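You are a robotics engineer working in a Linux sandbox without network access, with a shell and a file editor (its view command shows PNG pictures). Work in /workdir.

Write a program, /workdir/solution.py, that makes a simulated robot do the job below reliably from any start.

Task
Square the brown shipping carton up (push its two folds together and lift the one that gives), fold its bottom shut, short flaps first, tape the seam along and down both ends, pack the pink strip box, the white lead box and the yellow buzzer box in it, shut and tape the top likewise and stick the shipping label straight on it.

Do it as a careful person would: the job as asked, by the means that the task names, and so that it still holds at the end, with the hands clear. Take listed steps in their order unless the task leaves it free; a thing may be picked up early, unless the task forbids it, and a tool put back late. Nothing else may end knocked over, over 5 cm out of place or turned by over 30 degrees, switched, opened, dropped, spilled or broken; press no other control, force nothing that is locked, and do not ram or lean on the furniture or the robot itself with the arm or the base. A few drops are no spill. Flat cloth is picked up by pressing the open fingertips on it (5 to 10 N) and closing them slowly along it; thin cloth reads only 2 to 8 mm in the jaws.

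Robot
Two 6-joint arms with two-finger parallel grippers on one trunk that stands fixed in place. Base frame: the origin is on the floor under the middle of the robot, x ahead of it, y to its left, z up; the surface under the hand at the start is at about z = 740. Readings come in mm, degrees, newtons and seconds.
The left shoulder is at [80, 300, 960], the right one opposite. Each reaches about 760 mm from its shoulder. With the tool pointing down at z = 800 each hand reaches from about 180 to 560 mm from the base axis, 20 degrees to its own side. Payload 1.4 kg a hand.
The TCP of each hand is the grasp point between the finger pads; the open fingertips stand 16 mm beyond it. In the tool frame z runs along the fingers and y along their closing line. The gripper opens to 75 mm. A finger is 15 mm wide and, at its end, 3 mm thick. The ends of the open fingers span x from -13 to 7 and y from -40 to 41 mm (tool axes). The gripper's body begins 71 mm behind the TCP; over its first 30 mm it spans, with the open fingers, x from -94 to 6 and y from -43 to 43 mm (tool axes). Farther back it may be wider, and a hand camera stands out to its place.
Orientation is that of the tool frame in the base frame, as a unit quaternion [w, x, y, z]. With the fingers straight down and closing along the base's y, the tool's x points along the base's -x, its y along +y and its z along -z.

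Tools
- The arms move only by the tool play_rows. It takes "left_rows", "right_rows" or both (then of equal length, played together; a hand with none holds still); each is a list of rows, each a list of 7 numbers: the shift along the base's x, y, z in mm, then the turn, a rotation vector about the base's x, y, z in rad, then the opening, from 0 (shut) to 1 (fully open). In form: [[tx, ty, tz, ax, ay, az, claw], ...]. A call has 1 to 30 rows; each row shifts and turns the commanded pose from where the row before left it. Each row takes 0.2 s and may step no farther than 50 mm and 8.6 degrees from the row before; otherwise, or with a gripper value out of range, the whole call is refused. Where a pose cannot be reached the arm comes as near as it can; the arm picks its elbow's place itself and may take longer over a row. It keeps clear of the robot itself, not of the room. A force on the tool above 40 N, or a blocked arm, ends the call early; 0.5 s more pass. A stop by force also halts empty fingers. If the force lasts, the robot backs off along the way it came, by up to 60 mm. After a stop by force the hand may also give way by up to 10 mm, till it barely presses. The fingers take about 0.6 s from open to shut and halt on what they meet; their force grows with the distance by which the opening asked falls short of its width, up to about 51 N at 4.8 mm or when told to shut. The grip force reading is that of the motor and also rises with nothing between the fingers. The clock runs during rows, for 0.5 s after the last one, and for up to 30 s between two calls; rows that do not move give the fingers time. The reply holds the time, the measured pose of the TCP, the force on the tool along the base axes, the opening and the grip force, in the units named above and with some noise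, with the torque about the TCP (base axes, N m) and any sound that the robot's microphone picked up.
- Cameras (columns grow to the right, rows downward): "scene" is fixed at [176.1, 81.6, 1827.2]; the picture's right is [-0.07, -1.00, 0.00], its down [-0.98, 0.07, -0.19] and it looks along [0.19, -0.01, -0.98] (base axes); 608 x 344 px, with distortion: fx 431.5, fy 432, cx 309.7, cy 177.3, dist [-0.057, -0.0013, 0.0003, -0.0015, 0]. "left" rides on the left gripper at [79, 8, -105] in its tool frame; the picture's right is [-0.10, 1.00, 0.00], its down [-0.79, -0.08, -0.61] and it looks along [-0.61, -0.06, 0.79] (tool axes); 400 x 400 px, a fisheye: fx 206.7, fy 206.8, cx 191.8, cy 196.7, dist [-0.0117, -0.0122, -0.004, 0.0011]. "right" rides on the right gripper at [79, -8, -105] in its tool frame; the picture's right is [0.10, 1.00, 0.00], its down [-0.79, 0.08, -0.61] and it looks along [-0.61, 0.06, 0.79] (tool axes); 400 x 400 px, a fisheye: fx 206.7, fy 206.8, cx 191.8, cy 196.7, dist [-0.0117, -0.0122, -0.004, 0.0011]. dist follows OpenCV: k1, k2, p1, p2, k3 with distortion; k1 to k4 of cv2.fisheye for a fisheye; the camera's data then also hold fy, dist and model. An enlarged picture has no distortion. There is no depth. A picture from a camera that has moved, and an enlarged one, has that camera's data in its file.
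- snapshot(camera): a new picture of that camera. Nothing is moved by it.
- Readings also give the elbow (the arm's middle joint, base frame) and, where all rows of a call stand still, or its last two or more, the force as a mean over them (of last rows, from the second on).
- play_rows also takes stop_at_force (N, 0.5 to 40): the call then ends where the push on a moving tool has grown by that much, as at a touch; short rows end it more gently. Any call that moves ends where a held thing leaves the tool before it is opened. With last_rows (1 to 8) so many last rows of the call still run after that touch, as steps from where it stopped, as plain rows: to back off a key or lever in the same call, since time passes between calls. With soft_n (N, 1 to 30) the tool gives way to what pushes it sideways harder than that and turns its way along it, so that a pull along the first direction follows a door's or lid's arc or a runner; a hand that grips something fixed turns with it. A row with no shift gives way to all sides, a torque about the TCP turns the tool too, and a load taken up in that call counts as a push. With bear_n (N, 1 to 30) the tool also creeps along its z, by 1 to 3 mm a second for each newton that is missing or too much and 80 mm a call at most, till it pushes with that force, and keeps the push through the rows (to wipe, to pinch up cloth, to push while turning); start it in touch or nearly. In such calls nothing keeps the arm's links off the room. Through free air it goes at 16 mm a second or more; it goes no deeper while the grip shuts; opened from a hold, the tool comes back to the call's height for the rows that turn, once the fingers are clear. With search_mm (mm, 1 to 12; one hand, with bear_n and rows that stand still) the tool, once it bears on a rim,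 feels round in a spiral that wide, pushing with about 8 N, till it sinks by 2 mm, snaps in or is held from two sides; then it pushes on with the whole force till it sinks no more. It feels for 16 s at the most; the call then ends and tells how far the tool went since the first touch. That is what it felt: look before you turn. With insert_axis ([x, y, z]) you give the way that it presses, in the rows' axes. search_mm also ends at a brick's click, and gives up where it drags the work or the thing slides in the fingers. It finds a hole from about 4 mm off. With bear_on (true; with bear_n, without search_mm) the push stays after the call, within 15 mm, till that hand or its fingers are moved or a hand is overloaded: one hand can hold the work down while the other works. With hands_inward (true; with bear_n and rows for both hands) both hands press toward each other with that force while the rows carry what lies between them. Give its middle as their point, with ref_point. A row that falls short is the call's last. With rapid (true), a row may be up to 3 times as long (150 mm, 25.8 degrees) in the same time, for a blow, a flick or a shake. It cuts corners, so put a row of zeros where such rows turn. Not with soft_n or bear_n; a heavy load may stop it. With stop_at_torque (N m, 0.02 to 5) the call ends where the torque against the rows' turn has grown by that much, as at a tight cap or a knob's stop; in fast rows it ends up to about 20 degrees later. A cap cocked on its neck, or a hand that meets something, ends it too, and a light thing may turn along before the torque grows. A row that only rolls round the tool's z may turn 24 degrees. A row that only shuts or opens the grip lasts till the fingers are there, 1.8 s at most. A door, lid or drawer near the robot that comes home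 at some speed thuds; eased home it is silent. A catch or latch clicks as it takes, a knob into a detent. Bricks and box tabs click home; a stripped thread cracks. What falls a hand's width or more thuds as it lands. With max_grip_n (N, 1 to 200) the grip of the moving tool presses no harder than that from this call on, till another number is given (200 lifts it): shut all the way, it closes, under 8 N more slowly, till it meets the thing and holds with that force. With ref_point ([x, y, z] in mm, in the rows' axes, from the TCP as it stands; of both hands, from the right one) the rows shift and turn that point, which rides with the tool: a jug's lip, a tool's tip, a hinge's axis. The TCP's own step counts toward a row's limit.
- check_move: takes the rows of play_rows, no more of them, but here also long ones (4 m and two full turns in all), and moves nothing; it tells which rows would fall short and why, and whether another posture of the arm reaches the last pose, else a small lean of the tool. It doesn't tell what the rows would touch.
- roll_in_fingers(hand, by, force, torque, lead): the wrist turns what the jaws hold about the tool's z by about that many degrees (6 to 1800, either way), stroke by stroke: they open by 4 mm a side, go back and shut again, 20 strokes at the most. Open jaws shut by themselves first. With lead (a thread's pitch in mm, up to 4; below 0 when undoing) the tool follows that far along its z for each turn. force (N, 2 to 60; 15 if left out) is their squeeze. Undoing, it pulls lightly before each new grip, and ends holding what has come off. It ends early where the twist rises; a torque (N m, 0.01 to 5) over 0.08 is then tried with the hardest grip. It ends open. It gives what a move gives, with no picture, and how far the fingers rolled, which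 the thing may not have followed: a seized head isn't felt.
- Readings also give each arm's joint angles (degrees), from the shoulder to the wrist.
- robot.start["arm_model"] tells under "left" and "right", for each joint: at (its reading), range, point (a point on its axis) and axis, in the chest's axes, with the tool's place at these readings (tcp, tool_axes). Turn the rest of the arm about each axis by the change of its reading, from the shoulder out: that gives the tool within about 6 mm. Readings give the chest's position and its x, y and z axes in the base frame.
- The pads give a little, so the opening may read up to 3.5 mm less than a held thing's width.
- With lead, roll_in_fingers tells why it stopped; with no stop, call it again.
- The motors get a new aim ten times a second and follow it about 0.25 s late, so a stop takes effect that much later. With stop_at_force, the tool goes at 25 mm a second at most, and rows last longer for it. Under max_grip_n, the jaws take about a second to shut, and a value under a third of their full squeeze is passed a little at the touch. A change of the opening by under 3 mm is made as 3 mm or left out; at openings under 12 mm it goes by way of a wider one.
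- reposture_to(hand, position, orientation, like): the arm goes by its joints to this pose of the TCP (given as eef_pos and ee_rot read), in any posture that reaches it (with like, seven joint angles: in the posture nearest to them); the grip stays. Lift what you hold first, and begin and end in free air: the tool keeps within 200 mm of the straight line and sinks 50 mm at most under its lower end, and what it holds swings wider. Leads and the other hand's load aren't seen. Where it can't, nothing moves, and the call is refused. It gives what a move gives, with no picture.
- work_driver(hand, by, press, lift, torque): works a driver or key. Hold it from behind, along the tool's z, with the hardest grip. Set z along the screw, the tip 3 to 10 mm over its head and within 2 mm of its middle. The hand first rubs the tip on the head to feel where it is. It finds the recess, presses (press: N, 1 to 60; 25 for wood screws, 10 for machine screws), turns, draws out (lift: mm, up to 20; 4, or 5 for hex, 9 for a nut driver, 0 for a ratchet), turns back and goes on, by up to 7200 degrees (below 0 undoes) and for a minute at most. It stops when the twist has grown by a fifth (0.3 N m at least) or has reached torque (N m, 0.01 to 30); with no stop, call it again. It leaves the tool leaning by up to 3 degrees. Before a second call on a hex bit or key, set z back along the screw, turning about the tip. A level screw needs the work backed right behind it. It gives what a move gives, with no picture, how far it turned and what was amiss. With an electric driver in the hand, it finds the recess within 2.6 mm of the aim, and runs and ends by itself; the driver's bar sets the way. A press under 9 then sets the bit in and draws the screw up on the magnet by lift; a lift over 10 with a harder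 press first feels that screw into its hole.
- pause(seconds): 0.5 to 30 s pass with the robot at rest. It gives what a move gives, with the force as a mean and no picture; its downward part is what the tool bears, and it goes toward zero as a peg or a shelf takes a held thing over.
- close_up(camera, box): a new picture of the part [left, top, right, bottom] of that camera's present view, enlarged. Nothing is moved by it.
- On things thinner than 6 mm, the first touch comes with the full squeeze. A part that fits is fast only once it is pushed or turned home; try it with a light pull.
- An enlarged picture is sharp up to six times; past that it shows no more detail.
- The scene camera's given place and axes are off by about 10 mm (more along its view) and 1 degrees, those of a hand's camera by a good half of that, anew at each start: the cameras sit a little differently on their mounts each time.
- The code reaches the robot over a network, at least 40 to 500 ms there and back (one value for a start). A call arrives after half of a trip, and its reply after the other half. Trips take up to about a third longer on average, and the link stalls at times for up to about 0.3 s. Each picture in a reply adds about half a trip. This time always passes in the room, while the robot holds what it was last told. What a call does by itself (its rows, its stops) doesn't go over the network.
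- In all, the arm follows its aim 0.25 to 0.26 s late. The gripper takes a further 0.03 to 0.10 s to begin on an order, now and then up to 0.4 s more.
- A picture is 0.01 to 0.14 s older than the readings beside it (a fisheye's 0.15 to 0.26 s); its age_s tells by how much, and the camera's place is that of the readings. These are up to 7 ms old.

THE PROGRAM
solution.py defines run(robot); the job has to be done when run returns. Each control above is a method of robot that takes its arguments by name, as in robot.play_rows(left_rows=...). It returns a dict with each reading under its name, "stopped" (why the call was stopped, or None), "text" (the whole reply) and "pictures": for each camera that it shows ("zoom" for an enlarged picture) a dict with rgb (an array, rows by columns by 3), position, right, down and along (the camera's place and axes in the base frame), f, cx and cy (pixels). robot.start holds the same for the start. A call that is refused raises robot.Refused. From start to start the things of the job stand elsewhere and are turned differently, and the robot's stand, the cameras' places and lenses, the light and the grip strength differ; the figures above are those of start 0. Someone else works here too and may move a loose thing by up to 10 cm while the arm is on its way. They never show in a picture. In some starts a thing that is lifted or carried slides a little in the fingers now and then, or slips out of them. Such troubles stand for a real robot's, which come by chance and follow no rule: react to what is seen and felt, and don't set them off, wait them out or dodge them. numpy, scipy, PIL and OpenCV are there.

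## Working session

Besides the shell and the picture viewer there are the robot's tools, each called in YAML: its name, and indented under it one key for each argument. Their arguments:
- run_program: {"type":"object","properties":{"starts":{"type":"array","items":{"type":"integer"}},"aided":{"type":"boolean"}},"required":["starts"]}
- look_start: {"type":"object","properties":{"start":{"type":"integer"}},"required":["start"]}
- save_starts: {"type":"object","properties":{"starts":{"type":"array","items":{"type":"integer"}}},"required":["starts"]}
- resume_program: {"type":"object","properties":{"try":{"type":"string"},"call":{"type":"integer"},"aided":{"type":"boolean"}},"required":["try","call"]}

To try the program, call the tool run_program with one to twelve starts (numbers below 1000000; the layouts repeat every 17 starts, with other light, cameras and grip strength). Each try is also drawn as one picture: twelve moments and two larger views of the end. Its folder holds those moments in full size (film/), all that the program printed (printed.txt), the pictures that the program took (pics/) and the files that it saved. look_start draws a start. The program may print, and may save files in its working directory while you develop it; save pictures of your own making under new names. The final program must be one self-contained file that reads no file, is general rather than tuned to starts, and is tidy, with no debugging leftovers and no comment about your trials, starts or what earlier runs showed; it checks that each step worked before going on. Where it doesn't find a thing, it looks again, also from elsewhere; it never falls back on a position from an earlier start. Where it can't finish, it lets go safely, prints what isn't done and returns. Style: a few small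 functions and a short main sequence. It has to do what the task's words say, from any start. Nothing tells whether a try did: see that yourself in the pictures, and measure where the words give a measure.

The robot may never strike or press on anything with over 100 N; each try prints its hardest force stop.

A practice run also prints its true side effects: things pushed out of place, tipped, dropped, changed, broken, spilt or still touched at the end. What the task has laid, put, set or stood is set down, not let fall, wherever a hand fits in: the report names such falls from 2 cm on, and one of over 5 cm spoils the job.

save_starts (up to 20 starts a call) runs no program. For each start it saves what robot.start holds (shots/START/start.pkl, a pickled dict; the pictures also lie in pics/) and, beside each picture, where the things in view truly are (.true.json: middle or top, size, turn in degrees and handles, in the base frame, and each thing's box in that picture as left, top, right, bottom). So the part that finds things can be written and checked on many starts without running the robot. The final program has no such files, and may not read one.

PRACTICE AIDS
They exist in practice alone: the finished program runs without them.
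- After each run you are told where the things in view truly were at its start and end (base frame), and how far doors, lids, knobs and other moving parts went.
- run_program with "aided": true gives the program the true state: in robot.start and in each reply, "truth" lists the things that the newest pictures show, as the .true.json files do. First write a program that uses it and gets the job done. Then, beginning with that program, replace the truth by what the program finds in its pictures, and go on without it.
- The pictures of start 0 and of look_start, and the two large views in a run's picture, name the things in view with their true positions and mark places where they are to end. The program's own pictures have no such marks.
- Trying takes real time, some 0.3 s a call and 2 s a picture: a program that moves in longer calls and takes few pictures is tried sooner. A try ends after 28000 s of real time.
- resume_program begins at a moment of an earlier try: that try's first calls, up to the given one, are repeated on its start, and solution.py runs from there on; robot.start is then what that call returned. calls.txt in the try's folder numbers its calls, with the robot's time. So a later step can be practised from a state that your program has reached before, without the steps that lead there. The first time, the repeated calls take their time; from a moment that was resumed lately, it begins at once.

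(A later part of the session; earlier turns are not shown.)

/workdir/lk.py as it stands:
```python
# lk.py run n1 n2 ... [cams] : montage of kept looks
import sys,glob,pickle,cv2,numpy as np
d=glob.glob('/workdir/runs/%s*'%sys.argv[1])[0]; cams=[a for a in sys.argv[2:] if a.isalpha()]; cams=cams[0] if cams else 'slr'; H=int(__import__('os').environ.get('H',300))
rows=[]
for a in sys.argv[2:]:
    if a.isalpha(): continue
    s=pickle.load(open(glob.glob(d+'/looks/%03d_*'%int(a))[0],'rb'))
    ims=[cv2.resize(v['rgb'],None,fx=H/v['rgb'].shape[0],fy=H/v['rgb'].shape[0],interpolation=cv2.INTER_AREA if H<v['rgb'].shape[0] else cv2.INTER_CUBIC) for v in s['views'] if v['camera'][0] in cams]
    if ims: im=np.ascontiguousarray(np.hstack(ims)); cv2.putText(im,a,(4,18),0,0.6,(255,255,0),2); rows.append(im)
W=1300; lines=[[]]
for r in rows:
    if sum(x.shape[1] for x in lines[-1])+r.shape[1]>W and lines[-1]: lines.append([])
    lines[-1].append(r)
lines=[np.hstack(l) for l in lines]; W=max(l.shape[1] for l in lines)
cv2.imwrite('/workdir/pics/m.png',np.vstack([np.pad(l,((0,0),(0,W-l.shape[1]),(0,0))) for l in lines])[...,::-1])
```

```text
truly, at the start (base frame, mm): brown shipping carton middle [349.0, 8.0, 742.0], turned -122.0 degrees; pink strip box middle [366.0, 252.0, 758.0], turned 144.0 degrees; brown shipping carton inside top [311.0, 31.0, 818.0], turned -122.0 degrees; white lead box middle [220.0, 367.0, 759.0], turned -120.0 degrees; yellow buzzer box middle [423.0, 382.0, 757.0], turned 95.0 degrees; shipping label middle [460.0, -293.0, 815.0], turned -90.0 degrees; red tape gun middle [344.0, -436.0, 769.0], turned -2.0 degrees; label feeder middle [486.0, -293.0, 777.0], turned -90.0 degrees; brown shipping carton right top flap middle [325.0, -194.0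, 744.0], turned to -0.0 degrees (shut 90.0, open 0.0); brown shipping carton back top flap middle [346.0, -166.0, 751.0], turned to 0.0 degrees (shut 90.0, open 0.0); brown shipping carton left bottom flap middle [295.0, 82.0, 748.0], turned to 0.0 degrees (shut 90.0, open 0.0); brown shipping carton right wall middle [252.0, -150.0, 744.0], turned to 2.0 degrees (shut 90.0, open 0.0); brown shipping carton left wall middle [367.0, 38.0, 748.0], turned to 2.0 degrees (shut 90.0, open 0.0); brown shipping carton front bottom flap middle [273.0, 54.0, 742.0], turned to 0.0 degrees (shut 90.0, open 0.0); brown shipping carton back wall middle [271.0, -120.0, 751.0], turned to 178.0 degrees (shut 90.0, open 0.0); brown shipping carton left top flap middle [440.0, -7.0, 748.0], turned to 0.0 degrees (shut 90.0, open 0.0)
truly, at the end (base frame, mm): brown shipping carton middle [333.0, 23.0, 742.0], turned -95.0 degrees; pink strip box middle [367.0, 475.0, 758.0], turned 179.0 degrees; brown shipping carton inside top [288.0, 28.0, 818.0], turned -95.0 degrees; white lead box middle [252.0, 371.0, 759.0], turned -122.0 degrees; yellow buzzer box middle [423.0, 382.0, 757.0], turned 95.0 degrees; shipping label middle [461.0, -293.0, 815.0], turned -90.0 degrees; red tape gun middle [344.0, -436.0, 769.0], turned -2.0 degrees; label feeder middle [487.0, -293.0, 777.0], turned -90.0 degrees; brown shipping carton right wall middle [316.0, -161.0, 744.0], turned to 2.0 degrees (shut 90.0, open 0.0); brown shipping carton right bottom flap middle [231.0, -153.0, 744.0], turned to 0.0 degrees (shut 90.0, open 0.0); brown shipping carton back wall middle [319.0, -126.0, 751.0], turned to 178.0 degrees (shut 90.0, open 0.0); brown shipping carton back top flap middle [407.0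, -134.0, 751.0], turned to -0.3 degrees (shut 90.0, open 0.0); brown shipping carton back bottom flap middle [230.0, -118.0, 751.0], turned to 0.0 degrees (shut 90.0, open 0.0); brown shipping carton left bottom flap middle [252.0, 66.0, 748.0], turned to 0.0 degrees (shut 90.0, open 0.0); brown shipping carton left wall middle [336.0, 58.0, 748.0], turned to 2.0 degrees (shut 90.0, open 0.0); brown shipping carton left top flap middle [421.0, 50.0, 748.0], turned to 0.0 degrees (shut 90.0, open 0.0)
truly, parts that move: brown shipping carton right top flap turns from 90 (shut) to 0 (open) degrees: -0 at the start, -0 to -0 on the way, -0 at the end; brown shipping carton back top flap turns from 90 (shut) to 0 (open) degrees: 0 at the start, -0.6 to 0 on the way, -0.3 at the end; brown shipping carton left bottom flap turns from 90 (shut) to 0 (open) degrees: 0 at the start, 0 to 0 on the way, 0 at the end; brown shipping carton right wall turns from 90 (shut) to 0 (open) degrees: 2 at the start, 2 to 2 on the way, 2 at the end; brown shipping carton left wall turns from 90 (shut) to 0 (open) degrees: 2 at the start, 2 to 2 on the way, 2 at the end; brown shipping carton front bottom flap turns from 90 (shut) to 0 (open) degrees: 0 at the start, 0 to 0.1 on the way, 0.1 at the end; brown shipping carton back wall turns from 90 (shut) to 0 (open) degrees: 178 at the start, 178 to 178 on the way, 178 at the end; brown shipping carton left top flap turns from 90 (shut) to 0 (open) degrees: 0 at the start, 0 to 0 on the way, 0 at the end

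start 94: the program ran to its end; ended at 1079 s after 835 calls; force stops 0; side effects: none; picture: runs/129_start94/film.png
truly, at the start (base frame, mm): brown shipping carton middle [339.0, -27.0, 742.0], turned -94.0 degrees; pink strip box middle [303.0, 176.0, 758.0], turned -9.0 degrees; brown shipping carton inside top [295.0, -24.0, 818.0], turned -94.0 degrees; white lead box middle [240.0, 327.0, 759.0], turned -108.0 degrees; yellow buzzer box middle [400.0, 366.0, 757.0], turned 80.0 degrees; shipping label middle [544.0, -361.0, 815.0], turned -96.0 degrees; red tape gun middle [331.0, -492.0, 769.0], turned 25.0 degrees; brown shipping carton left wall middle [342.0, 8.0, 748.0], turned to 2.0 degrees (shut 90.0, open 0.0); brown shipping carton left bottom flap middle [257.0, 14.0, 748.0], turned to 0.0 degrees (shut 90.0, open 0.0); brown shipping carton left top flap middle [427.0, 2.0, 748.0], turned to 0.0 degrees (shut 90.0, open 0.0); brown shipping carton front bottom flap middle [251.0, -21.0, 742.0], turned to 0.0 degrees (shut 90.0, open 0.0); leaflet middle [576.0, 21.0, 873.0], turned -85.0 degrees; brown shipping carton right wall middle [327.0, -212.0, 744.0], turned to 2.0 degrees (shut 90.0, open 0.0); brown shipping carton front top flap middle [428.0, -33.0, 742.0], turned to 0.0 degrees (shut 90.0, open 0.0); brown shipping carton right bottom flap middle [242.0, -206.0, 744.0], turned to -0.0 degrees (shut 90.0, open 0.0); brown shipping carton back wall middle [329.0, -177.0, 751.0], turned to 178.0 degrees (shut 90.0, open 0.0)
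truly, at the end (base frame, mm): brown shipping carton middle [328.0, -226.0, 866.0], turned -50.0 degrees; pink strip box middle [308.0, 463.0, 758.0], turned -3.0 degrees; brown shipping carton inside top [387.0, -177.0, 911.0], turned -50.0 degrees; white lead box middle [249.0, 378.0, 759.0], turned 178.0 degrees; yellow buzzer box middle [400.0, 365.0, 757.0], turned 80.0 degrees; shipping label middle [544.0, -361.0, 815.0], turned -96.0 degrees; brown shipping carton front bottom flap middle [358.0, -202.0, 917.0], turned to 90.2 degrees (shut 90.0, open 0.0); brown shipping carton right bottom flap middle [438.0, -235.0, 913.0], turned to 89.9 degrees (shut 90.0, open 0.0); brown shipping carton right wall middle [461.0, -266.0, 866.0], turned to 87.5 degrees (shut 90.0, open 0.0); brown shipping carton left bottom flap middle [341.0, -124.0, 913.0], turned to 89.9 degrees (shut 90.0, open 0.0); brown shipping carton back bottom flap middle [421.0, -157.0, 917.0], turned to 90.3 degrees (shut 90.0, open 0.0); brown shipping carton front top flap middle [329.0, -226.0, 778.0], turned to 0.5 degrees (shut 90.0, open 0.0); red tape gun middle [333.0, -491.0, 769.0], turned 19.0 degrees; brown shipping carton left wall middle [318.0, -94.0, 866.0], turned to 87.5 degrees (shut 90.0, open 0.0); brown shipping carton right top flap middle [461.0, -266.0, 782.0], turned to -0.0 degrees (shut 90.0, open 0.0); brown shipping carton back wall middle [450.0, -133.0, 866.0], turned to 92.5 degrees (shut 90.0, open 0.0)
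truly, parts that move: brown shipping carton left wall turns from 90 (shut) to 0 (open) degrees: 2 at the start, 2 to 118.6 on the way, 87.5 at the end; brown shipping carton left bottom flap turns from 90 (shut) to 0 (open) degrees: 0 at the start, 0 to 121.5 on the way, 89.9 at the end; brown shipping carton left top flap turns from 90 (shut) to 0 (open) degrees: 0 at the start, 0 to 0 on the way, -0 at the end; brown shipping carton front bottom flap turns from 90 (shut) to 0 (open) degrees: 0 at the start, -1.5 to 90.3 on the way, 90.2 at the end; brown shipping carton right wall turns from 90 (shut) to 0 (open) degrees: 2 at the start, 2 to 118.6 on the way, 87.5 at the end; brown shipping carton front top flap turns from 90 (shut) to 0 (open) degrees: 0 at the start, -0.7 to 2.7 on the way, 0.5 at the end; brown shipping carton right bottom flap turns from 90 (shut) to 0 (open) degrees: -0 at the start, -0 to 121.7 on the way, 89.9 at the end; brown shipping carton back wall turns from 90 (shut) to 0 (open) degrees: 178 at the start, 61.4 to 178 on the way, 92.5 at the end

start 99: the program ran to its end; ended at 1511 s after 1226 calls; force stops 0; side effects: none; picture: runs/129_start99/film.png
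truly, at the start (base frame, mm): brown shipping carton middle [365.0, -102.0, 742.0], turned -83.0 degrees; pink strip box middle [557.0, -39.0, 758.0], turned 89.0 degrees; brown shipping carton inside top [320.0, -107.0, 818.0], turned -83.0 degrees; white lead box middle [389.0, 237.0, 759.0], turned 34.0 degrees; yellow buzzer box middle [328.0, 114.0, 757.0], turned 42.0 degrees; shipping label middle [594.0, -382.0, 815.0], turned -115.0 degrees; brown shipping carton back bottom flap middle [295.0, -261.0, 751.0], turned to 0.0 degrees (shut 90.0, open 0.0); brown shipping carton back wall middle [383.0, -251.0, 751.0], turned to 178.0 degrees (shut 90.0, open 0.0); brown shipping carton front bottom flap middle [276.0, -113.0, 742.0], turned to 0.0 degrees (shut 90.0, open 0.0); brown shipping carton back top flap middle [471.0, -240.0, 751.0], turned to 0.0 degrees (shut 90.0, open 0.0); brown shipping carton left bottom flap middle [276.0, -77.0, 748.0], turned to 0.0 degrees (shut 90.0, open 0.0); brown shipping carton left wall middle [360.0, -67.0, 748.0], turned to 2.0 degrees (shut 90.0, open 0.0); brown shipping carton front top flap middle [453.0, -91.0, 742.0], turned to 0.0 degrees (shut 90.0, open 0.0); brown shipping carton left top flap middle [445.0, -57.0, 748.0], turned to 0.0 degrees (shut 90.0, open 0.0); label feeder middle [617.0, -393.0, 777.0], turned -115.0 degrees; red tape gun middle [479.0, -562.0, 769.0], turned 4.0 degrees
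truly, at the end (base frame, mm): brown shipping carton middle [484.0, 45.0, 792.0], turned -81.0 degrees; shipping label middle [377.0, 31.0, 845.0], turned 8.0 degrees; brown shipping carton left top flap middle [399.0, 104.0, 839.0], turned to 89.7 degrees (shut 90.0, open 0.0); brown shipping carton left wall middle [392.0, 141.0, 792.0], turned to 87.4 degrees (shut 90.0, open 0.0); brown shipping carton right top flap middle [418.0, -43.0, 839.0], turned to 89.7 degrees (shut 90.0, open 0.0); brown shipping carton right wall middle [425.0, -80.0, 792.0], turned to 87.4 degrees (shut 90.0, open 0.0); red tape gun middle [478.0, -570.0, 769.0], turned 2.0 degrees; label feeder middle [617.0, -393.0, 777.0], turned -115.0 degrees; brown shipping carton back top flap middle [371.0, 22.0, 843.0], turned to 90.0 degrees (shut 90.0, open 0.0); brown shipping carton front top flap middle [446.0, 40.0, 843.0], turned to 90.0 degrees (shut 90.0, open 0.0); brown shipping carton back wall middle [333.0, 16.0, 792.0], turned to 92.6 degrees (shut 90.0, open 0.0)
truly, parts that move: brown shipping carton back bottom flap turns from 90 (shut) to 0 (open) degrees: 0 at the start, -7.2 to 90.3 on the way, 90 at the end; brown shipping carton back wall turns from 90 (shut) to 0 (open) degrees: 178 at the start, 60.1 to 178 on the way, 92.6 at the end; brown shipping carton front bottom flap turns from 90 (shut) to 0 (open) degrees: 0 at the start, -3.4 to 90.3 on the way, 90 at the end; brown shipping carton back top flap turns from 90 (shut) to 0 (open) degrees: 0 at the start, -1.8 to 90.3 on the way, 90 at the end; brown shipping carton left bottom flap turns from 90 (shut) to 0 (open) degrees: 0 at the start, 0 to 97.5 on the way, 89.7 at the end; brown shipping carton left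 wall turns from 90 (shut) to 0 (open) degrees: 2 at the start, 2 to 119.9 on the way, 87.4 at the end; brown shipping carton front top flap turns from 90 (shut) to 0 (open) degrees: 0 at the start, -6.6 to 90.2 on the way, 90 at the end; brown shipping carton left top flap turns from 90 (shut) to 0 (open) degrees: 0 at the start, -1.5 to 127.7 on the way, 89.7 at the end

start 85: the program ran to its end; ended at 1641 s after 1019 calls; force stops 0; side effects: none; picture: runs/129_start85/film.png
truly, at the start (base frame, mm): pink strip box middle [420.0, 270.0, 758.0], turned 171.0 degrees; brown shipping carton inside top [348.0, 84.0, 818.0], turned -87.0 degrees; white lead box middle [317.0, 406.0, 759.0], turned -175.0 degrees; yellow buzzer box middle [477.0, 471.0, 757.0], turned 65.0 degrees; shipping label middle [613.0, -229.0, 815.0], turned -101.0 degrees; brown shipping carton back bottom flap middle [311.0, -68.0, 751.0], turned to 0.0 degrees (shut 90.0, open 0.0); brown shipping carton back wall middle [400.0, -64.0, 751.0], turned to 178.0 degrees (shut 90.0, open 0.0); brown shipping carton front bottom flap middle [303.0, 81.0, 742.0], turned to 0.0 degrees (shut 90.0, open 0.0); brown shipping carton left bottom flap middle [306.0, 117.0, 748.0], turned to 0.0 degrees (shut 90.0, open 0.0); brown shipping carton left wall middle [390.0, 121.0, 748.0], turned to 2.0 degrees (shut 90.0, open 0.0); brown shipping carton back top flap middle [489.0, -59.0, 751.0], turned to 0.0 degrees (shut 90.0, open 0.0); brown shipping carton front top flap middle [481.0, 91.0, 742.0], turned to 0.0 degrees (shut 90.0, open 0.0); brown shipping carton left top flap middle [475.0, 126.0, 748.0], turned to 0.0 degrees (shut 90.0, open 0.0)
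truly, at the end (base frame, mm): brown shipping carton middle [488.0, 25.0, 792.0], turned -94.0 degrees; shipping label middle [369.0, 38.0, 845.0], turned -2.0 degrees; brown shipping carton left top flap middle [418.0, 101.0, 839.0], turned to 89.8 degrees (shut 90.0, open 0.0); brown shipping carton left wall middle [419.0, 139.0, 792.0], turned to 87.4 degrees (shut 90.0, open 0.0); brown shipping carton right top flap middle [404.0, -46.0, 839.0], turned to 89.8 degrees (shut 90.0, open 0.0); brown shipping carton right wall middle [402.0, -84.0, 792.0], turned to 87.4 degrees (shut 90.0, open 0.0); red tape gun middle [539.0, -391.0, 769.0], turned -10.0 degrees; brown shipping carton back top flap middle [372.0, 27.0, 843.0], turned to 90.1 degrees (shut 90.0, open 0.0); brown shipping carton back wall middle [334.0, 30.0, 792.0], turned to 92.6 degrees (shut 90.0, open 0.0); brown shipping carton front top flap middle [450.0, 28.0, 843.0], turned to 90.1 degrees (shut 90.0, open 0.0); label feeder middle [638.0, -234.0, 777.0], turned -101.0 degrees
truly, parts that move: brown shipping carton back bottom flap turns from 90 (shut) to 0 (open) degrees: 0 at the start, -6.8 to 90.3 on the way, 90 at the end; brown shipping carton back wall turns from 90 (shut) to 0 (open) degrees: 178 at the start, 61.7 to 178 on the way, 92.6 at the end; brown shipping carton front bottom flap turns from 90 (shut) to 0 (open) degrees: 0 at the start, -2.4 to 90.3 on the way, 90 at the end; brown shipping carton left bottom flap turns from 90 (shut) to 0 (open) degrees: 0 at the start, 0 to 111.5 on the way, 89.7 at the end; brown shipping carton left wall turns from 90 (shut) to 0 (open) degrees: 2 at the start, 2 to 118.4 on the way, 87.4 at the end; brown shipping carton back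 top flap turns from 90 (shut) to 0 (open) degrees: 0 at the start, -1.5 to 90.3 on the way, 90.1 at the end; brown shipping carton front top flap turns from 90 (shut) to 0 (open) degrees: 0 at the start, -7.5 to 90.3 on the way, 90.1 at the end; brown shipping carton left top flap turns from 90 (shut) to 0 (open) degrees: 0 at the start, -2.2 to 126.7 on the way, 89.8 at the end

start 91: the program ran to its end; ended at 1550 s after 1063 calls; force stops 0; side effects: none; picture: runs/129_start91/film.png
truly, at the start (base frame, mm): pink strip box middle [410.0, 195.0, 758.0], turned -4.0 degrees; brown shipping carton inside top [455.0, 20.0, 818.0], turned -102.0 degrees; white lead box middle [444.0, 337.0, 759.0], turned -58.0 degrees; yellow buzzer box middle [650.0, 171.0, 757.0], turned -48.0 degrees; shipping label middle [605.0, -350.0, 815.0], turned -90.0 degrees; brown shipping carton back bottom flap middle [380.0, -117.0, 751.0], turned to 0.0 degrees (shut 90.0, open 0.0); brown shipping carton back wall middle [467.0, -136.0, 751.0], turned to 178.0 degrees (shut 90.0, open 0.0); brown shipping carton front bottom flap middle [411.0, 30.0, 742.0], turned to 0.0 degrees (shut 90.0, open 0.0); brown shipping carton left bottom flap middle [422.0, 63.0, 748.0], turned to 0.0 degrees (shut 90.0, open 0.0); brown shipping carton back top flap middle [554.0, -154.0, 751.0], turned to 0.0 degrees (shut 90.0, open 0.0); brown shipping carton left wall middle [505.0, 45.0, 748.0], turned to 2.0 degrees (shut 90.0, open 0.0); brown shipping carton front top flap middle [585.0, -7.0, 742.0], turned to 0.0 degrees (shut 90.0, open 0.0); brown shipping carton left top flap middle [589.0, 28.0, 748.0], turned to 0.0 degrees (shut 90.0, open 0.0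); label feeder middle [631.0, -350.0, 777.0], turned -90.0 degrees
truly, at the end (base frame, mm): brown shipping carton middle [483.0, 40.0, 792.0], turned -82.0 degrees; shipping label middle [374.0, 26.0, 845.0], turned 6.0 degrees; brown shipping carton left top flap middle [399.0, 100.0, 839.0], turned to 89.7 degrees (shut 90.0, open 0.0); brown shipping carton left wall middle [392.0, 137.0, 792.0], turned to 87.4 degrees (shut 90.0, open 0.0); red tape gun middle [496.0, -480.0, 769.0], turned 10.0 degrees; brown shipping carton right top flap middle [416.0, -47.0, 839.0], turned to 89.7 degrees (shut 90.0, open 0.0); brown shipping carton right wall middle [423.0, -84.0, 792.0], turned to 87.4 degrees (shut 90.0, open 0.0); brown shipping carton back top flap middle [370.0, 18.0, 843.0], turned to 89.9 degrees (shut 90.0, open 0.0); label feeder middle [631.0, -350.0, 777.0], turned -90.0 degrees; brown shipping carton front top flap middle [445.0, 35.0, 843.0], turned to 89.9 degrees (shut 90.0, open 0.0); brown shipping carton back wall middle [332.0, 13.0, 792.0], turned to 92.6 degrees (shut 90.0, open 0.0)
truly, parts that move: brown shipping carton back bottom flap turns from 90 (shut) to 0 (open) degrees: 0 at the start, -4.1 to 90.3 on the way, 90 at the end; brown shipping carton back wall turns from 90 (shut) to 0 (open) degrees: 178 at the start, 59.8 to 178 on the way, 92.6 at the end; brown shipping carton front bottom flap turns from 90 (shut) to 0 (open) degrees: 0 at the start, -3.2 to 90.3 on the way, 90 at the end; brown shipping carton left bottom flap turns from 90 (shut) to 0 (open) degrees: 0 at the start, 0 to 122.4 on the way, 89.7 at the end; brown shipping carton back top flap turns from 90 (shut) to 0 (open) degrees: 0 at the start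, -2.8 to 90.3 on the way, 89.9 at the end; brown shipping carton left wall turns from 90 (shut) to 0 (open) degrees: 2 at the start, 2 to 120.2 on the way, 87.4 at the end; brown shipping carton front top flap turns from 90 (shut) to 0 (open) degrees: 0 at the start, -7.5 to 90.2 on the way, 89.9 at the end; brown shipping carton left top flap turns from 90 (shut) to 0 (open) degrees: 0 at the start, -1.3 to 123 on the way, 89.7 at the end

start 93: the program ran to its end; ended at 1325 s after 1120 calls; force stops 0; side effects: none; picture: runs/129_start93/film.png
truly, at the start (base frame, mm): pink strip box middle [443.0, 120.0, 758.0], turned -47.0 degrees; brown shipping carton inside top [451.0, -77.0, 818.0], turned -121.0 degrees; white lead box middle [483.0, 330.0, 759.0], turned 63.0 degrees; yellow buzzer box middle [647.0, 233.0, 757.0], turned 43.0 degrees; shipping label middle [688.0, -386.0, 815.0], turned -82.0 degrees; brown shipping carton back bottom flap middle [337.0, -183.0, 751.0], turned to 0.0 degrees (shut 90.0, open 0.0); brown shipping carton back wall middle [413.0, -228.0, 751.0], turned to 178.0 degrees (shut 90.0, open 0.0); brown shipping carton front bottom flap middle [413.0, -54.0, 742.0], turned to 0.0 degrees (shut 90.0, open 0.0); brown shipping carton left bottom flap middle [434.0, -26.0, 748.0], turned to 0.0 degrees (shut 90.0, open 0.0); brown shipping carton left wall middle [507.0, -69.0, 748.0], turned to 2.0 degrees (shut 90.0, open 0.0); brown shipping carton back top flap middle [490.0, -274.0, 751.0], turned to 0.0 degrees (shut 90.0, open 0.0); brown shipping carton front top flap middle [566.0, -144.0, 742.0], turned to 0.0 degrees (shut 90.0, open 0.0); brown shipping carton left top flap middle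 [581.0, -112.0, 748.0], turned to 0.0 degrees (shut 90.0, open 0.0); red tape gun middle [483.0, -482.0, 769.0], turned 0.0 degrees
truly, at the end (base frame, mm): brown shipping carton middle [492.0, 28.0, 792.0], turned -85.0 degrees; shipping label middle [385.0, 19.0, 845.0], turned 4.0 degrees; brown shipping carton left top flap middle [410.0, 91.0, 839.0], turned to 89.8 degrees (shut 90.0, open 0.0); brown shipping carton left wall middle [405.0, 129.0, 792.0], turned to 87.5 degrees (shut 90.0, open 0.0); red tape gun middle [483.0, -484.0, 769.0], turned -1.0 degrees; brown shipping carton right top flap middle [421.0, -56.0, 839.0], turned to 89.8 degrees (shut 90.0, open 0.0); brown shipping carton right wall middle [426.0, -94.0, 792.0], turned to 87.5 degrees (shut 90.0, open 0.0); brown shipping carton back top flap middle [378.0, 11.0, 843.0], turned to 90.1 degrees (shut 90.0, open 0.0); brown shipping carton front top flap middle [454.0, 25.0, 843.0], turned to 90.1 degrees (shut 90.0, open 0.0); brown shipping carton back wall middle [340.0, 7.0, 792.0], turned to 92.5 degrees (shut 90.0, open 0.0)
truly, parts that move: brown shipping carton back bottom flap turns from 90 (shut) to 0 (open) degrees: 0 at the start, -7.3 to 90.3 on the way, 90 at the end; brown shipping carton back wall turns from 90 (shut) to 0 (open) degrees: 178 at the start, 58.4 to 178 on the way, 92.5 at the end; brown shipping carton front bottom flap turns from 90 (shut) to 0 (open) degrees: 0 at the start, -1.8 to 90.3 on the way, 90 at the end; brown shipping carton left bottom flap turns from 90 (shut) to 0 (open) degrees: 0 at the start, 0 to 121.9 on the way, 89.7 at the end; brown shipping carton left wall turns from 90 (shut) to 0 (open) degrees: 2 at the start, 2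 to 121.6 on the way, 87.5 at the end; brown shipping carton back top flap turns from 90 (shut) to 0 (open) degrees: 0 at the start, -1.5 to 90.3 on the way, 90.1 at the end; brown shipping carton front top flap turns from 90 (shut) to 0 (open) degrees: 0 at the start, -7.1 to 90.3 on the way, 90.1 at the end; brown shipping carton left top flap turns from 90 (shut) to 0 (open) degrees: 0 at the start, 0 to 125.8 on the way, 89.8 at the end

start 95: the program ran to its end; ended at 1217 s after 1018 calls; force stops 0; side effects: none; picture: runs/129_start95/film.png
truly, at the start (base frame, mm): pink strip box middle [524.0, 225.0, 758.0], turned -31.0 degrees; brown shipping carton inside top [401.0, -2.0, 818.0], turned -76.0 degrees; white lead box middle [431.0, 377.0, 759.0], turned -73.0 degrees; yellow buzzer box middle [580.0, 341.0, 757.0], turned -178.0 degrees; shipping label middle [695.0, -282.0, 815.0], turned -94.0 degrees; brown shipping carton front bottom flap middle [358.0, -12.0, 742.0], turned to 0.0 degrees (shut 90.0, open 0.0); brown shipping carton left bottom flap middle [354.0, 23.0, 748.0], turned to 0.0 degrees (shut 90.0, open 0.0); brown shipping carton back bottom flap middle [394.0, -158.0, 751.0], turned to 0.0 degrees (shut 90.0, open 0.0); brown shipping carton left wall middle [436.0, 43.0, 748.0], turned to 2.0 degrees (shut 90.0, open 0.0); brown shipping carton back wall middle [480.0, -137.0, 751.0], turned to 178.0 degrees (shut 90.0, open 0.0); brown shipping carton left top flap middle [519.0, 63.0, 748.0], turned to 0.0 degrees (shut 90.0, open 0.0); brown shipping carton front top flap middle [531.0, 29.0, 742.0], turned to 0.0 degrees (shut 90.0, open 0.0); brown shipping carton back top flap middle [566.0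, -116.0, 751.0], turned to 0.0 degrees (shut 90.0, open 0.0)
truly, at the end (base frame, mm): brown shipping carton middle [491.0, 5.0, 792.0], turned -87.0 degrees; shipping label middle [386.0, -3.0, 845.0], turned 2.0 degrees; red tape gun middle [465.0, -455.0, 769.0], turned 13.0 degrees; brown shipping carton left top flap middle [412.0, 72.0, 839.0], turned to 89.8 degrees (shut 90.0, open 0.0); brown shipping carton left wall middle [409.0, 110.0, 792.0], turned to 87.4 degrees (shut 90.0, open 0.0); brown shipping carton right top flap middle [416.0, -75.0, 839.0], turned to 89.8 degrees (shut 90.0, open 0.0); brown shipping carton right wall middle [419.0, -113.0, 792.0], turned to 87.4 degrees (shut 90.0, open 0.0); brown shipping carton back top flap middle [376.0, -7.0, 843.0], turned to 90.1 degrees (shut 90.0, open 0.0); brown shipping carton front top flap middle [453.0, 3.0, 843.0], turned to 90.1 degrees (shut 90.0, open 0.0); brown shipping carton back wall middle [338.0, -8.0, 792.0], turned to 92.6 degrees (shut 90.0, open 0.0)
truly, parts that move: brown shipping carton front bottom flap turns from 90 (shut) to 0 (open) degrees: 0 at the start, -3 to 90.3 on the way, 90 at the end; brown shipping carton left bottom flap turns from 90 (shut) to 0 (open) degrees: 0 at the start, 0 to 116.2 on the way, 89.7 at the end; brown shipping carton back bottom flap turns from 90 (shut) to 0 (open) degrees: 0 at the start, -4.2 to 90.3 on the way, 90 at the end; brown shipping carton left wall turns from 90 (shut) to 0 (open) degrees: 2 at the start, 2 to 117.1 on the way, 87.4 at the end; brown shipping carton back wall turns from 90 (shut) to 0 (open) degrees: 178 at the start, 62.9 to 178 on the way, 92.6 at the end; brown shipping carton left top flap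 turns from 90 (shut) to 0 (open) degrees: 0 at the start, -2.2 to 123.3 on the way, 89.8 at the end; brown shipping carton front top flap turns from 90 (shut) to 0 (open) degrees: 0 at the start, -7.4 to 90.3 on the way, 90.1 at the end; brown shipping carton back top flap turns from 90 (shut) to 0 (open) degrees: 0 at the start, -2.3 to 90.3 on the way, 90.1 at the end

start 96: the program ran to its end; ended at 1360 s after 1083 calls; force stops 0; side effects: none; picture: runs/129_start96/film.png
truly, at the start (base frame, mm): pink strip box middle [435.0, 272.0, 758.0], turned 74.0 degrees; brown shipping carton inside top [325.0, -5.0, 818.0], turned -90.0 degrees; white lead box middle [253.0, 295.0, 759.0], turned 25.0 degrees; yellow buzzer box middle [550.0, 146.0, 757.0], turned 58.0 degrees; shipping label middle [505.0, -350.0, 815.0], turned -90.0 degrees; brown shipping carton back bottom flap middle [281.0, -155.0, 751.0], turned to 0.0 degrees (shut 90.0, open 0.0); brown shipping carton back wall middle [370.0, -155.0, 751.0], turned to 178.0 degrees (shut 90.0, open 0.0); brown shipping carton front bottom flap middle [281.0, -5.0, 742.0], turned to 0.0 degrees (shut 90.0, open 0.0); brown shipping carton left bottom flap middle [285.0, 30.0, 748.0], turned to 0.0 degrees (shut 90.0, open 0.0); brown shipping carton left wall middle [370.0, 30.0, 748.0], turned to 2.0 degrees (shut 90.0, open 0.0); brown shipping carton back top flap middle [459.0, -155.0, 751.0], turned to 0.0 degrees (shut 90.0, open 0.0); brown shipping carton front top flap middle [459.0, -5.0, 742.0], turned to 0.0 degrees (shut 90.0, open 0.0); brown shipping carton left top flap middle [455.0, 30.0, 748.0], turned to 0.0 degrees (shut 90.0, open 0.0); label feeder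 middle [531.0, -350.0, 777.0], turned -90.0 degrees; leaflet middle [719.0, -30.0, 873.0], turned -90.0 degrees; red tape gun middle [394.0, -476.0, 769.0], turned 10.0 degrees
truly, at the end (base frame, mm): brown shipping carton middle [492.0, 16.0, 792.0], turned -87.0 degrees; shipping label middle [384.0, 12.0, 845.0], turned 2.0 degrees; red tape gun middle [393.0, -475.0, 769.0], turned 10.0 degrees; brown shipping carton left top flap middle [413.0, 82.0, 839.0], turned to 89.7 degrees (shut 90.0, open 0.0); brown shipping carton left wall middle [410.0, 120.0, 792.0], turned to 87.4 degrees (shut 90.0, open 0.0); label feeder middle [531.0, -350.0, 777.0], turned -90.0 degrees; brown shipping carton right top flap middle [418.0, -65.0, 839.0], turned to 89.7 degrees (shut 90.0, open 0.0); brown shipping carton right wall middle [422.0, -103.0, 792.0], turned to 87.4 degrees (shut 90.0, open 0.0); brown shipping carton back top flap middle [377.0, 3.0, 843.0], turned to 90.0 degrees (shut 90.0, open 0.0); brown shipping carton front top flap middle [454.0, 14.0, 843.0], turned to 90.0 degrees (shut 90.0, open 0.0); brown shipping carton back wall middle [339.0, 1.0, 792.0], turned to 92.6 degrees (shut 90.0, open 0.0)
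truly, parts that move: brown shipping carton back bottom flap turns from 90 (shut) to 0 (open) degrees: 0 at the start, -4.2 to 90.3 on the way, 90 at the end; brown shipping carton back wall turns from 90 (shut) to 0 (open) degrees: 178 at the start, 63.2 to 178 on the way, 92.6 at the end; brown shipping carton front bottom flap turns from 90 (shut) to 0 (open) degrees: 0 at the start, -1.9 to 90.3 on the way, 90 at the end; brown shipping carton left bottom flap turns from 90 (shut) to 0 (open) degrees: 0 at the start, 0 to 121.4 on the way, 89.7 at the end; brown shipping carton left wall turns from 90 (shut) to 0 (open) degrees: 2 at the start, 2 to 116.8 on the way, 87.4 at the end; brown shipping carton back top flap turns from 90 (shut) to 0 (open) degrees: 0 at the start, -1.5 to 90.3 on the way, 90 at the end; brown shipping carton front top flap turns from 90 (shut) to 0 (open) degrees: 0 at the start, -7.5 to 90.3 on the way, 90 at the end; brown shipping carton left top flap turns from 90 (shut) to 0 (open) degrees: 0 at the start, -1.3 to 123.4 on the way, 89.7 at the end

start 87: the program ran to its end; ended at 1567 s after 1123 calls; force stops 0; side effects: none; picture: runs/129_start87/film.png
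truly, at the start (base frame, mm): pink strip box middle [428.0, 278.0, 758.0], turned 28.0 degrees; brown shipping carton inside top [414.0, -21.0, 818.0], turned -72.0 degrees; white lead box middle [602.0, 291.0, 759.0], turned 30.0 degrees; yellow buzzer box middle [696.0, 48.0, 757.0], turned 9.0 degrees; shipping label middle [652.0, -299.0, 815.0], turned -115.0 degrees; brown shipping carton front bottom flap middle [372.0, -35.0, 742.0], turned to 0.0 degrees (shut 90.0, open 0.0); brown shipping carton left bottom flap middle [365.0, 0.0, 748.0], turned to 0.0 degrees (shut 90.0, open 0.0); brown shipping carton back bottom flap middle [418.0, -178.0, 751.0], turned to 0.0 degrees (shut 90.0, open 0.0); brown shipping carton left wall middle [446.0, 26.0, 748.0], turned to 2.0 degrees (shut 90.0, open 0.0); brown shipping carton back wall middle [502.0, -150.0, 751.0], turned to 178.0 degrees (shut 90.0, open 0.0); brown shipping carton left top flap middle [527.0, 52.0, 748.0], turned to 0.0 degrees (shut 90.0, open 0.0); brown shipping carton front top flap middle [541.0, 19.0, 742.0], turned to 0.0 degrees (shut 90.0, open 0.0); brown shipping carton back top flap middle [587.0, -123.0, 751.0], turned to 0.0 degrees (shut 90.0, open 0.0)
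truly, at the end (base frame, mm): brown shipping carton middle [496.0, 2.0, 792.0], turned -89.0 degrees; shipping label middle [389.0, 0.0, 845.0], turned 4.0 degrees; brown shipping carton left top flap middle [420.0, 71.0, 839.0], turned to 89.7 degrees (shut 90.0, open 0.0); brown shipping carton left wall middle [417.0, 110.0, 792.0], turned to 87.4 degrees (shut 90.0, open 0.0); brown shipping carton right top flap middle [419.0, -76.0, 839.0], turned to 89.7 degrees (shut 90.0, open 0.0); brown shipping carton right wall middle [422.0, -114.0, 792.0], turned to 87.4 degrees (shut 90.0, open 0.0); brown shipping carton back top flap middle [381.0, -6.0, 843.0], turned to 90.0 degrees (shut 90.0, open 0.0); brown shipping carton front top flap middle [458.0, 2.0, 843.0], turned to 90.0 degrees (shut 90.0, open 0.0); brown shipping carton back wall middle [343.0, -7.0, 792.0], turned to 92.6 degrees (shut 90.0, open 0.0)
truly, parts that move: brown shipping carton front bottom flap turns from 90 (shut) to 0 (open) degrees: 0 at the start, -3.9 to 90.3 on the way, 90 at the end; brown shipping carton left bottom flap turns from 90 (shut) to 0 (open) degrees: 0 at the start, 0 to 93.9 on the way, 89.7 at the end; brown shipping carton back bottom flap turns from 90 (shut) to 0 (open) degrees: 0 at the start, -7.1 to 90.3 on the way, 90 at the end; brown shipping carton left wall turns from 90 (shut) to 0 (open) degrees: 2 at the start, 2 to 119.8 on the way, 87.4 at the end; brown shipping carton back wall turns from 90 (shut) to 0 (open) degrees: 178 at the start, 60.2 to 178 on the way, 92.6 at the end; brown shipping carton left top flap turns from 90 (shut) to 0 (open) degrees: 0 at the start, -1.3 to 125.1 on the way, 89.7 at the end; brown shipping carton front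 top flap turns from 90 (shut) to 0 (open) degrees: 0 at the start, -7 to 90.3 on the way, 90 at the end; brown shipping carton back top flap turns from 90 (shut) to 0 (open) degrees: 0 at the start, -0.9 to 90.3 on the way, 90 at the end
```

```bash
cd /workdir; cat ev.sh; N=10 bash ev.sh 129 | cut -c1-170
```

```text
# ev.sh RUN [starts]: events
r=$1; shift; for d in $([ $# -gt 0 ] && for s in "$@"; do echo runs/${r}_start$s; done || ls -d runs/${r}_start*); do echo "#### $d"; grep -n "MISHAP\|FAILED\|CRASH\|DONE\|STOP\|ANCHOR\|UNREACH\|TIGHT\|bare\|label at\|^==" $d/log.txt | sed 's/np\.\(float\|int\)64//g; s/array//g; s/stopped in //; s/; the commanded pose is now the measured one//; s/ (the readings are from after the stop)//' | awk -F: '/:== /{split($2,a," "); st=a[2]; next} /bare \[\(0\), \(0\), \(0\)/{next} {k=$0; sub(/^[0-9]+:/,"",k); k=substr(k,1,14); if(k!=p)print "[" st "] " substr($0,1,130); p=k}' | head -${N:-14}; done
#### runs/129_start100
[1] 31:STOP  [('right', '1', '8.0')] []
[1] 38:STOP row 1 (left hand): the arm was blocked (arm near the other arm) [('left', '1', '8.0'), ('right', '1', '9.0')] []
[1] 42:ANCHOR right True [ 0.6 -1.6  1.3 -1.8 -1.6 -0.8] time: 216.0
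[1] 60:STOP  [('right', '1', '11.0')] []
[1] 62:STOP  [('left', '1', '3.0')] []
[1] 63:STOP  [('right', '1', '17.0')] []
[1] 68:ANCHOR left False [ 0.3  0.9  0.6 -0.7 -0.6 -0.5] time: 250.5
[1] 75:ANCHOR right False [ 0.4 -1.3  0.6 -0.6 -0.6 -0.4] time: 252.2
[1] 83:STOP row 1 (left hand): the arm was blocked (arm near the other arm) [] []
[1] 84:STOP  [('right', '4', '3.0')] []
#### runs/129_start85
[11] 259:STOP row 4 (right hand): the held thing left the tool [] []
[11] 280:    label at (([ -8.9, -41.4]), (-175.88466501975336))
[12] 282:DONE t1640
#### runs/129_start86
[6] 188:STOP row 3 (left hand): the held thing left the tool [] ['left']
[6] 189:MISHAP something slipped out of the fingers call 679 
[11] 305:    label at (([ -7.1, -27.5]), (178.57668584079812))
[12] 307:DONE t1446
#### runs/129_start87
[9] 228:STOP row 9 (right hand): the held thing left the tool [] []
[11] 283:MISHAP the label has stayed on its feeder call 1017 
[11] 310:    label at (([ -0.8, -31. ]), (-177.32015218915362))
[12] 312:DONE t1567
#### runs/129_start89
[9] 243:MISHAP the carton is not as it should be call 848 
[11] 351:    label at (([ -1.9, -31. ]), (177.66447961158374))
[12] 353:DONE t2068
#### runs/129_start91
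[5] 153:UNREACHABLE left [419.8 155.3 935.7] (([  0.9,  40.6,  82.6,  84.8, -75.6,  93.2]), (3.1836338311672705))
[9] 228:STOP row 4 (right hand): the held thing left the tool [] []
[11] 295:    label at (([ -5.2, -33.7]), (177.51577440331164))
[12] 297:DONE t1550
#### runs/129_start93
[9] 249:STOP row 8 (right hand): the held thing left the tool [] []
[11] 321:    label at (([ -3.7, -30.8]), (179.77809481991545))
[12] 323:DONE t1325
#### runs/129_start94
[4] 121:    bare [(0), (32), (0)]
[4] 122:MISHAP the tape does not cover the seam and both its ends call 461 
[4] 165:    bare [(0), (28), (0)]
[4] 166:MISHAP the tape does not cover the seam and both its ends call 583 
[4] 209:    bare [(0), (36), (0)]
[4] 210:MISHAP the tape does not cover the seam and both its ends call 704 
[4] 253:    bare [(0), (44), (0)]
[4] 254:MISHAP the tape does not cover the seam and both its ends call 827 
[4] 255:FAILED the tape does not cover the seam and both its ends call 835
#### runs/129_start95
[11] 287:    label at (([ -1.3, -28. ]), (178.30125305611827))
[12] 289:DONE t1217
#### runs/129_start96
[9] 239:STOP row 10 (right hand): the held thing left the tool [] []
[11] 311:    label at (([ -3.9, -30.8]), (179.48048270763246))
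[12] 313:DONE t1360
#### runs/129_start97
[11] 310:    label at (([ -2.4, -33.9]), (-179.74639611018392))
[12] 312:DONE t1786
#### runs/129_start99
[4] 114:STOP row 1 (right hand): the held thing left the tool [] ['right']
[4] 115:MISHAP something slipped out of the fingers call 410 
[6] 221:MISHAP the yellow box does not go into the carton call 755 
[9] 312:STOP  [('right', '8', '7.0')] []
[9] 319:ANCHOR right False [ 0.1 -0.5 -1.2 -1.   5.3  0.6] time: 1322.5
[11] 368:    label at (([ -5. , -30.7]), (-179.5001037617709))
[12] 370:DONE t1511
```

```bash
cd /workdir && sed -n 96,124p runs/129_start94/log.txt | cut -c1-170; ls runs/129_start94/looks | grep seam; n=$(ls runs/129_start94/looks | grep seam | cut -c1-3 | sed 's/^0*//' | head -2); H=400 python3 lk.py 129_start94 $n
```

```text
   #27 t448 gun [ 363. -475.] 27 err [0.  1.6] -0.8 ['s', 'r']
    arrived [-1.   0.5 -0.5]
   grip t455 r at [ 331.5 -507.5  763.2] err [-1.4  2.  -0.8] 0.4deg F [ 1.9 -3.5 -0.6] w 21.9
   #28 t465 sl [ 377.9 -164.4  918. ] yaw 36.7 tip 0 w=87 n=44 f=41 l=89 r=89 fit 0.31 | off [-0.9 -3.6] -3.4  tip 0
   #29 t475 s [ 378.2 -162.7  918. ] yaw 38.5 tip 0 w=87 n=90 f=90 l=89 r=89 fit 0.49 | off [-2.6 -2. ] -1.6  tip 0
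    gun sits [ 1.2  0.  -3.4] (np.float64(1.1336065491034752), np.float64(0.9999999999999992))
     ready roller [162.2  -2.4 -30.4] F [ 0.9 -0.6 -2.2] w 21.9 grip off [-3.  -3.2  1.9]
     up roller [126.1  -0.9 -19.9] F [ 5.7  0.3 -6.9] w 21.9 
     over roller [94.1 -0.3 18.5] F [ 5.2  0.9 -1.8] w 21.9 
     first half roller [ 7.8  1.1 13.5] F [4.3 0.7 4.2] w 21.9 grip off [-3.  -2.4  1.5]
     second half roller [-91.9   6.9  14.4] F [ 2.3 -0.   0.1] w 21.9 
   holds t514 l at [ 417.2 -113.   929.7] err [-5.2  0.7  3. ] 1.7deg F [ 3.8 -0.7 11.6] w 0.0
     edge roller [-104.3    0.2   14.3] F [ 2.5 -0.7  1.9] w 21.9 
     round roller [-134.7   -0.6  -22.1] F [-1.2  0.1 -1.7] w 21.9 
     down roller [-125.8    0.3  -57.3] F [-4.1 -2.1 -1.1] w 21.9 grip off [ 1.1 -2.2  4.6]
     HEARD heard: snap
     cut roller [-131.2    5.4  -47.8] F [-4.6  1.1 -3.1] w 21.9 
     away roller [-155.8   -2.5  -71.9] F [ 1.3 -0.3 -2.8] w 21.9 
   holds t533 l at [ 419.7 -114.9  929.9] err [-2.7 -1.2  3.2] 1.3deg F [ 1.9 -0.5 11.7] w 0.0
    gun score 1.53
   #33 t557 gun [ 363. -475.] 25 err [-0.3  1.2] -0.5 ['s', 'r']
   #34 t557 s [ 379.1 -165.4  918. ] yaw 40.2 tip 0 w=87 n=90 f=90 l=89 r=89 fit 0.28 | off [-4.8 -3.3] -1.3  tip 0
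camera left (-40, 62, 0, 230) 10 0.99
camera right (80, 15, -40, 230) 10 0.64
   #36 t572 slr [ 383.5 -161.2  918. ] yaw 41.0 tip 0 w=87 n=87 f=92 l=89 r=89 fit 0.23 | off [-0.4  0.9] -0.4  tip 0
    bare [np.int64(0), np.int64(32), np.int64(0)]
MISHAP the tape does not cover the seam and both its ends call 461 
   #37 t587 sr [ 382.9 -160.2  918. ] yaw 39.8 tip 0 w=87 n=87 f=92 l=85 r=88 fit 0.39 | off [-1.   1.9] -1.6 l-5 tip 0
    gun score 1.54
035_seam.pkl
052_seam.pkl
069_seam.pkl
086_seam.pkl
```

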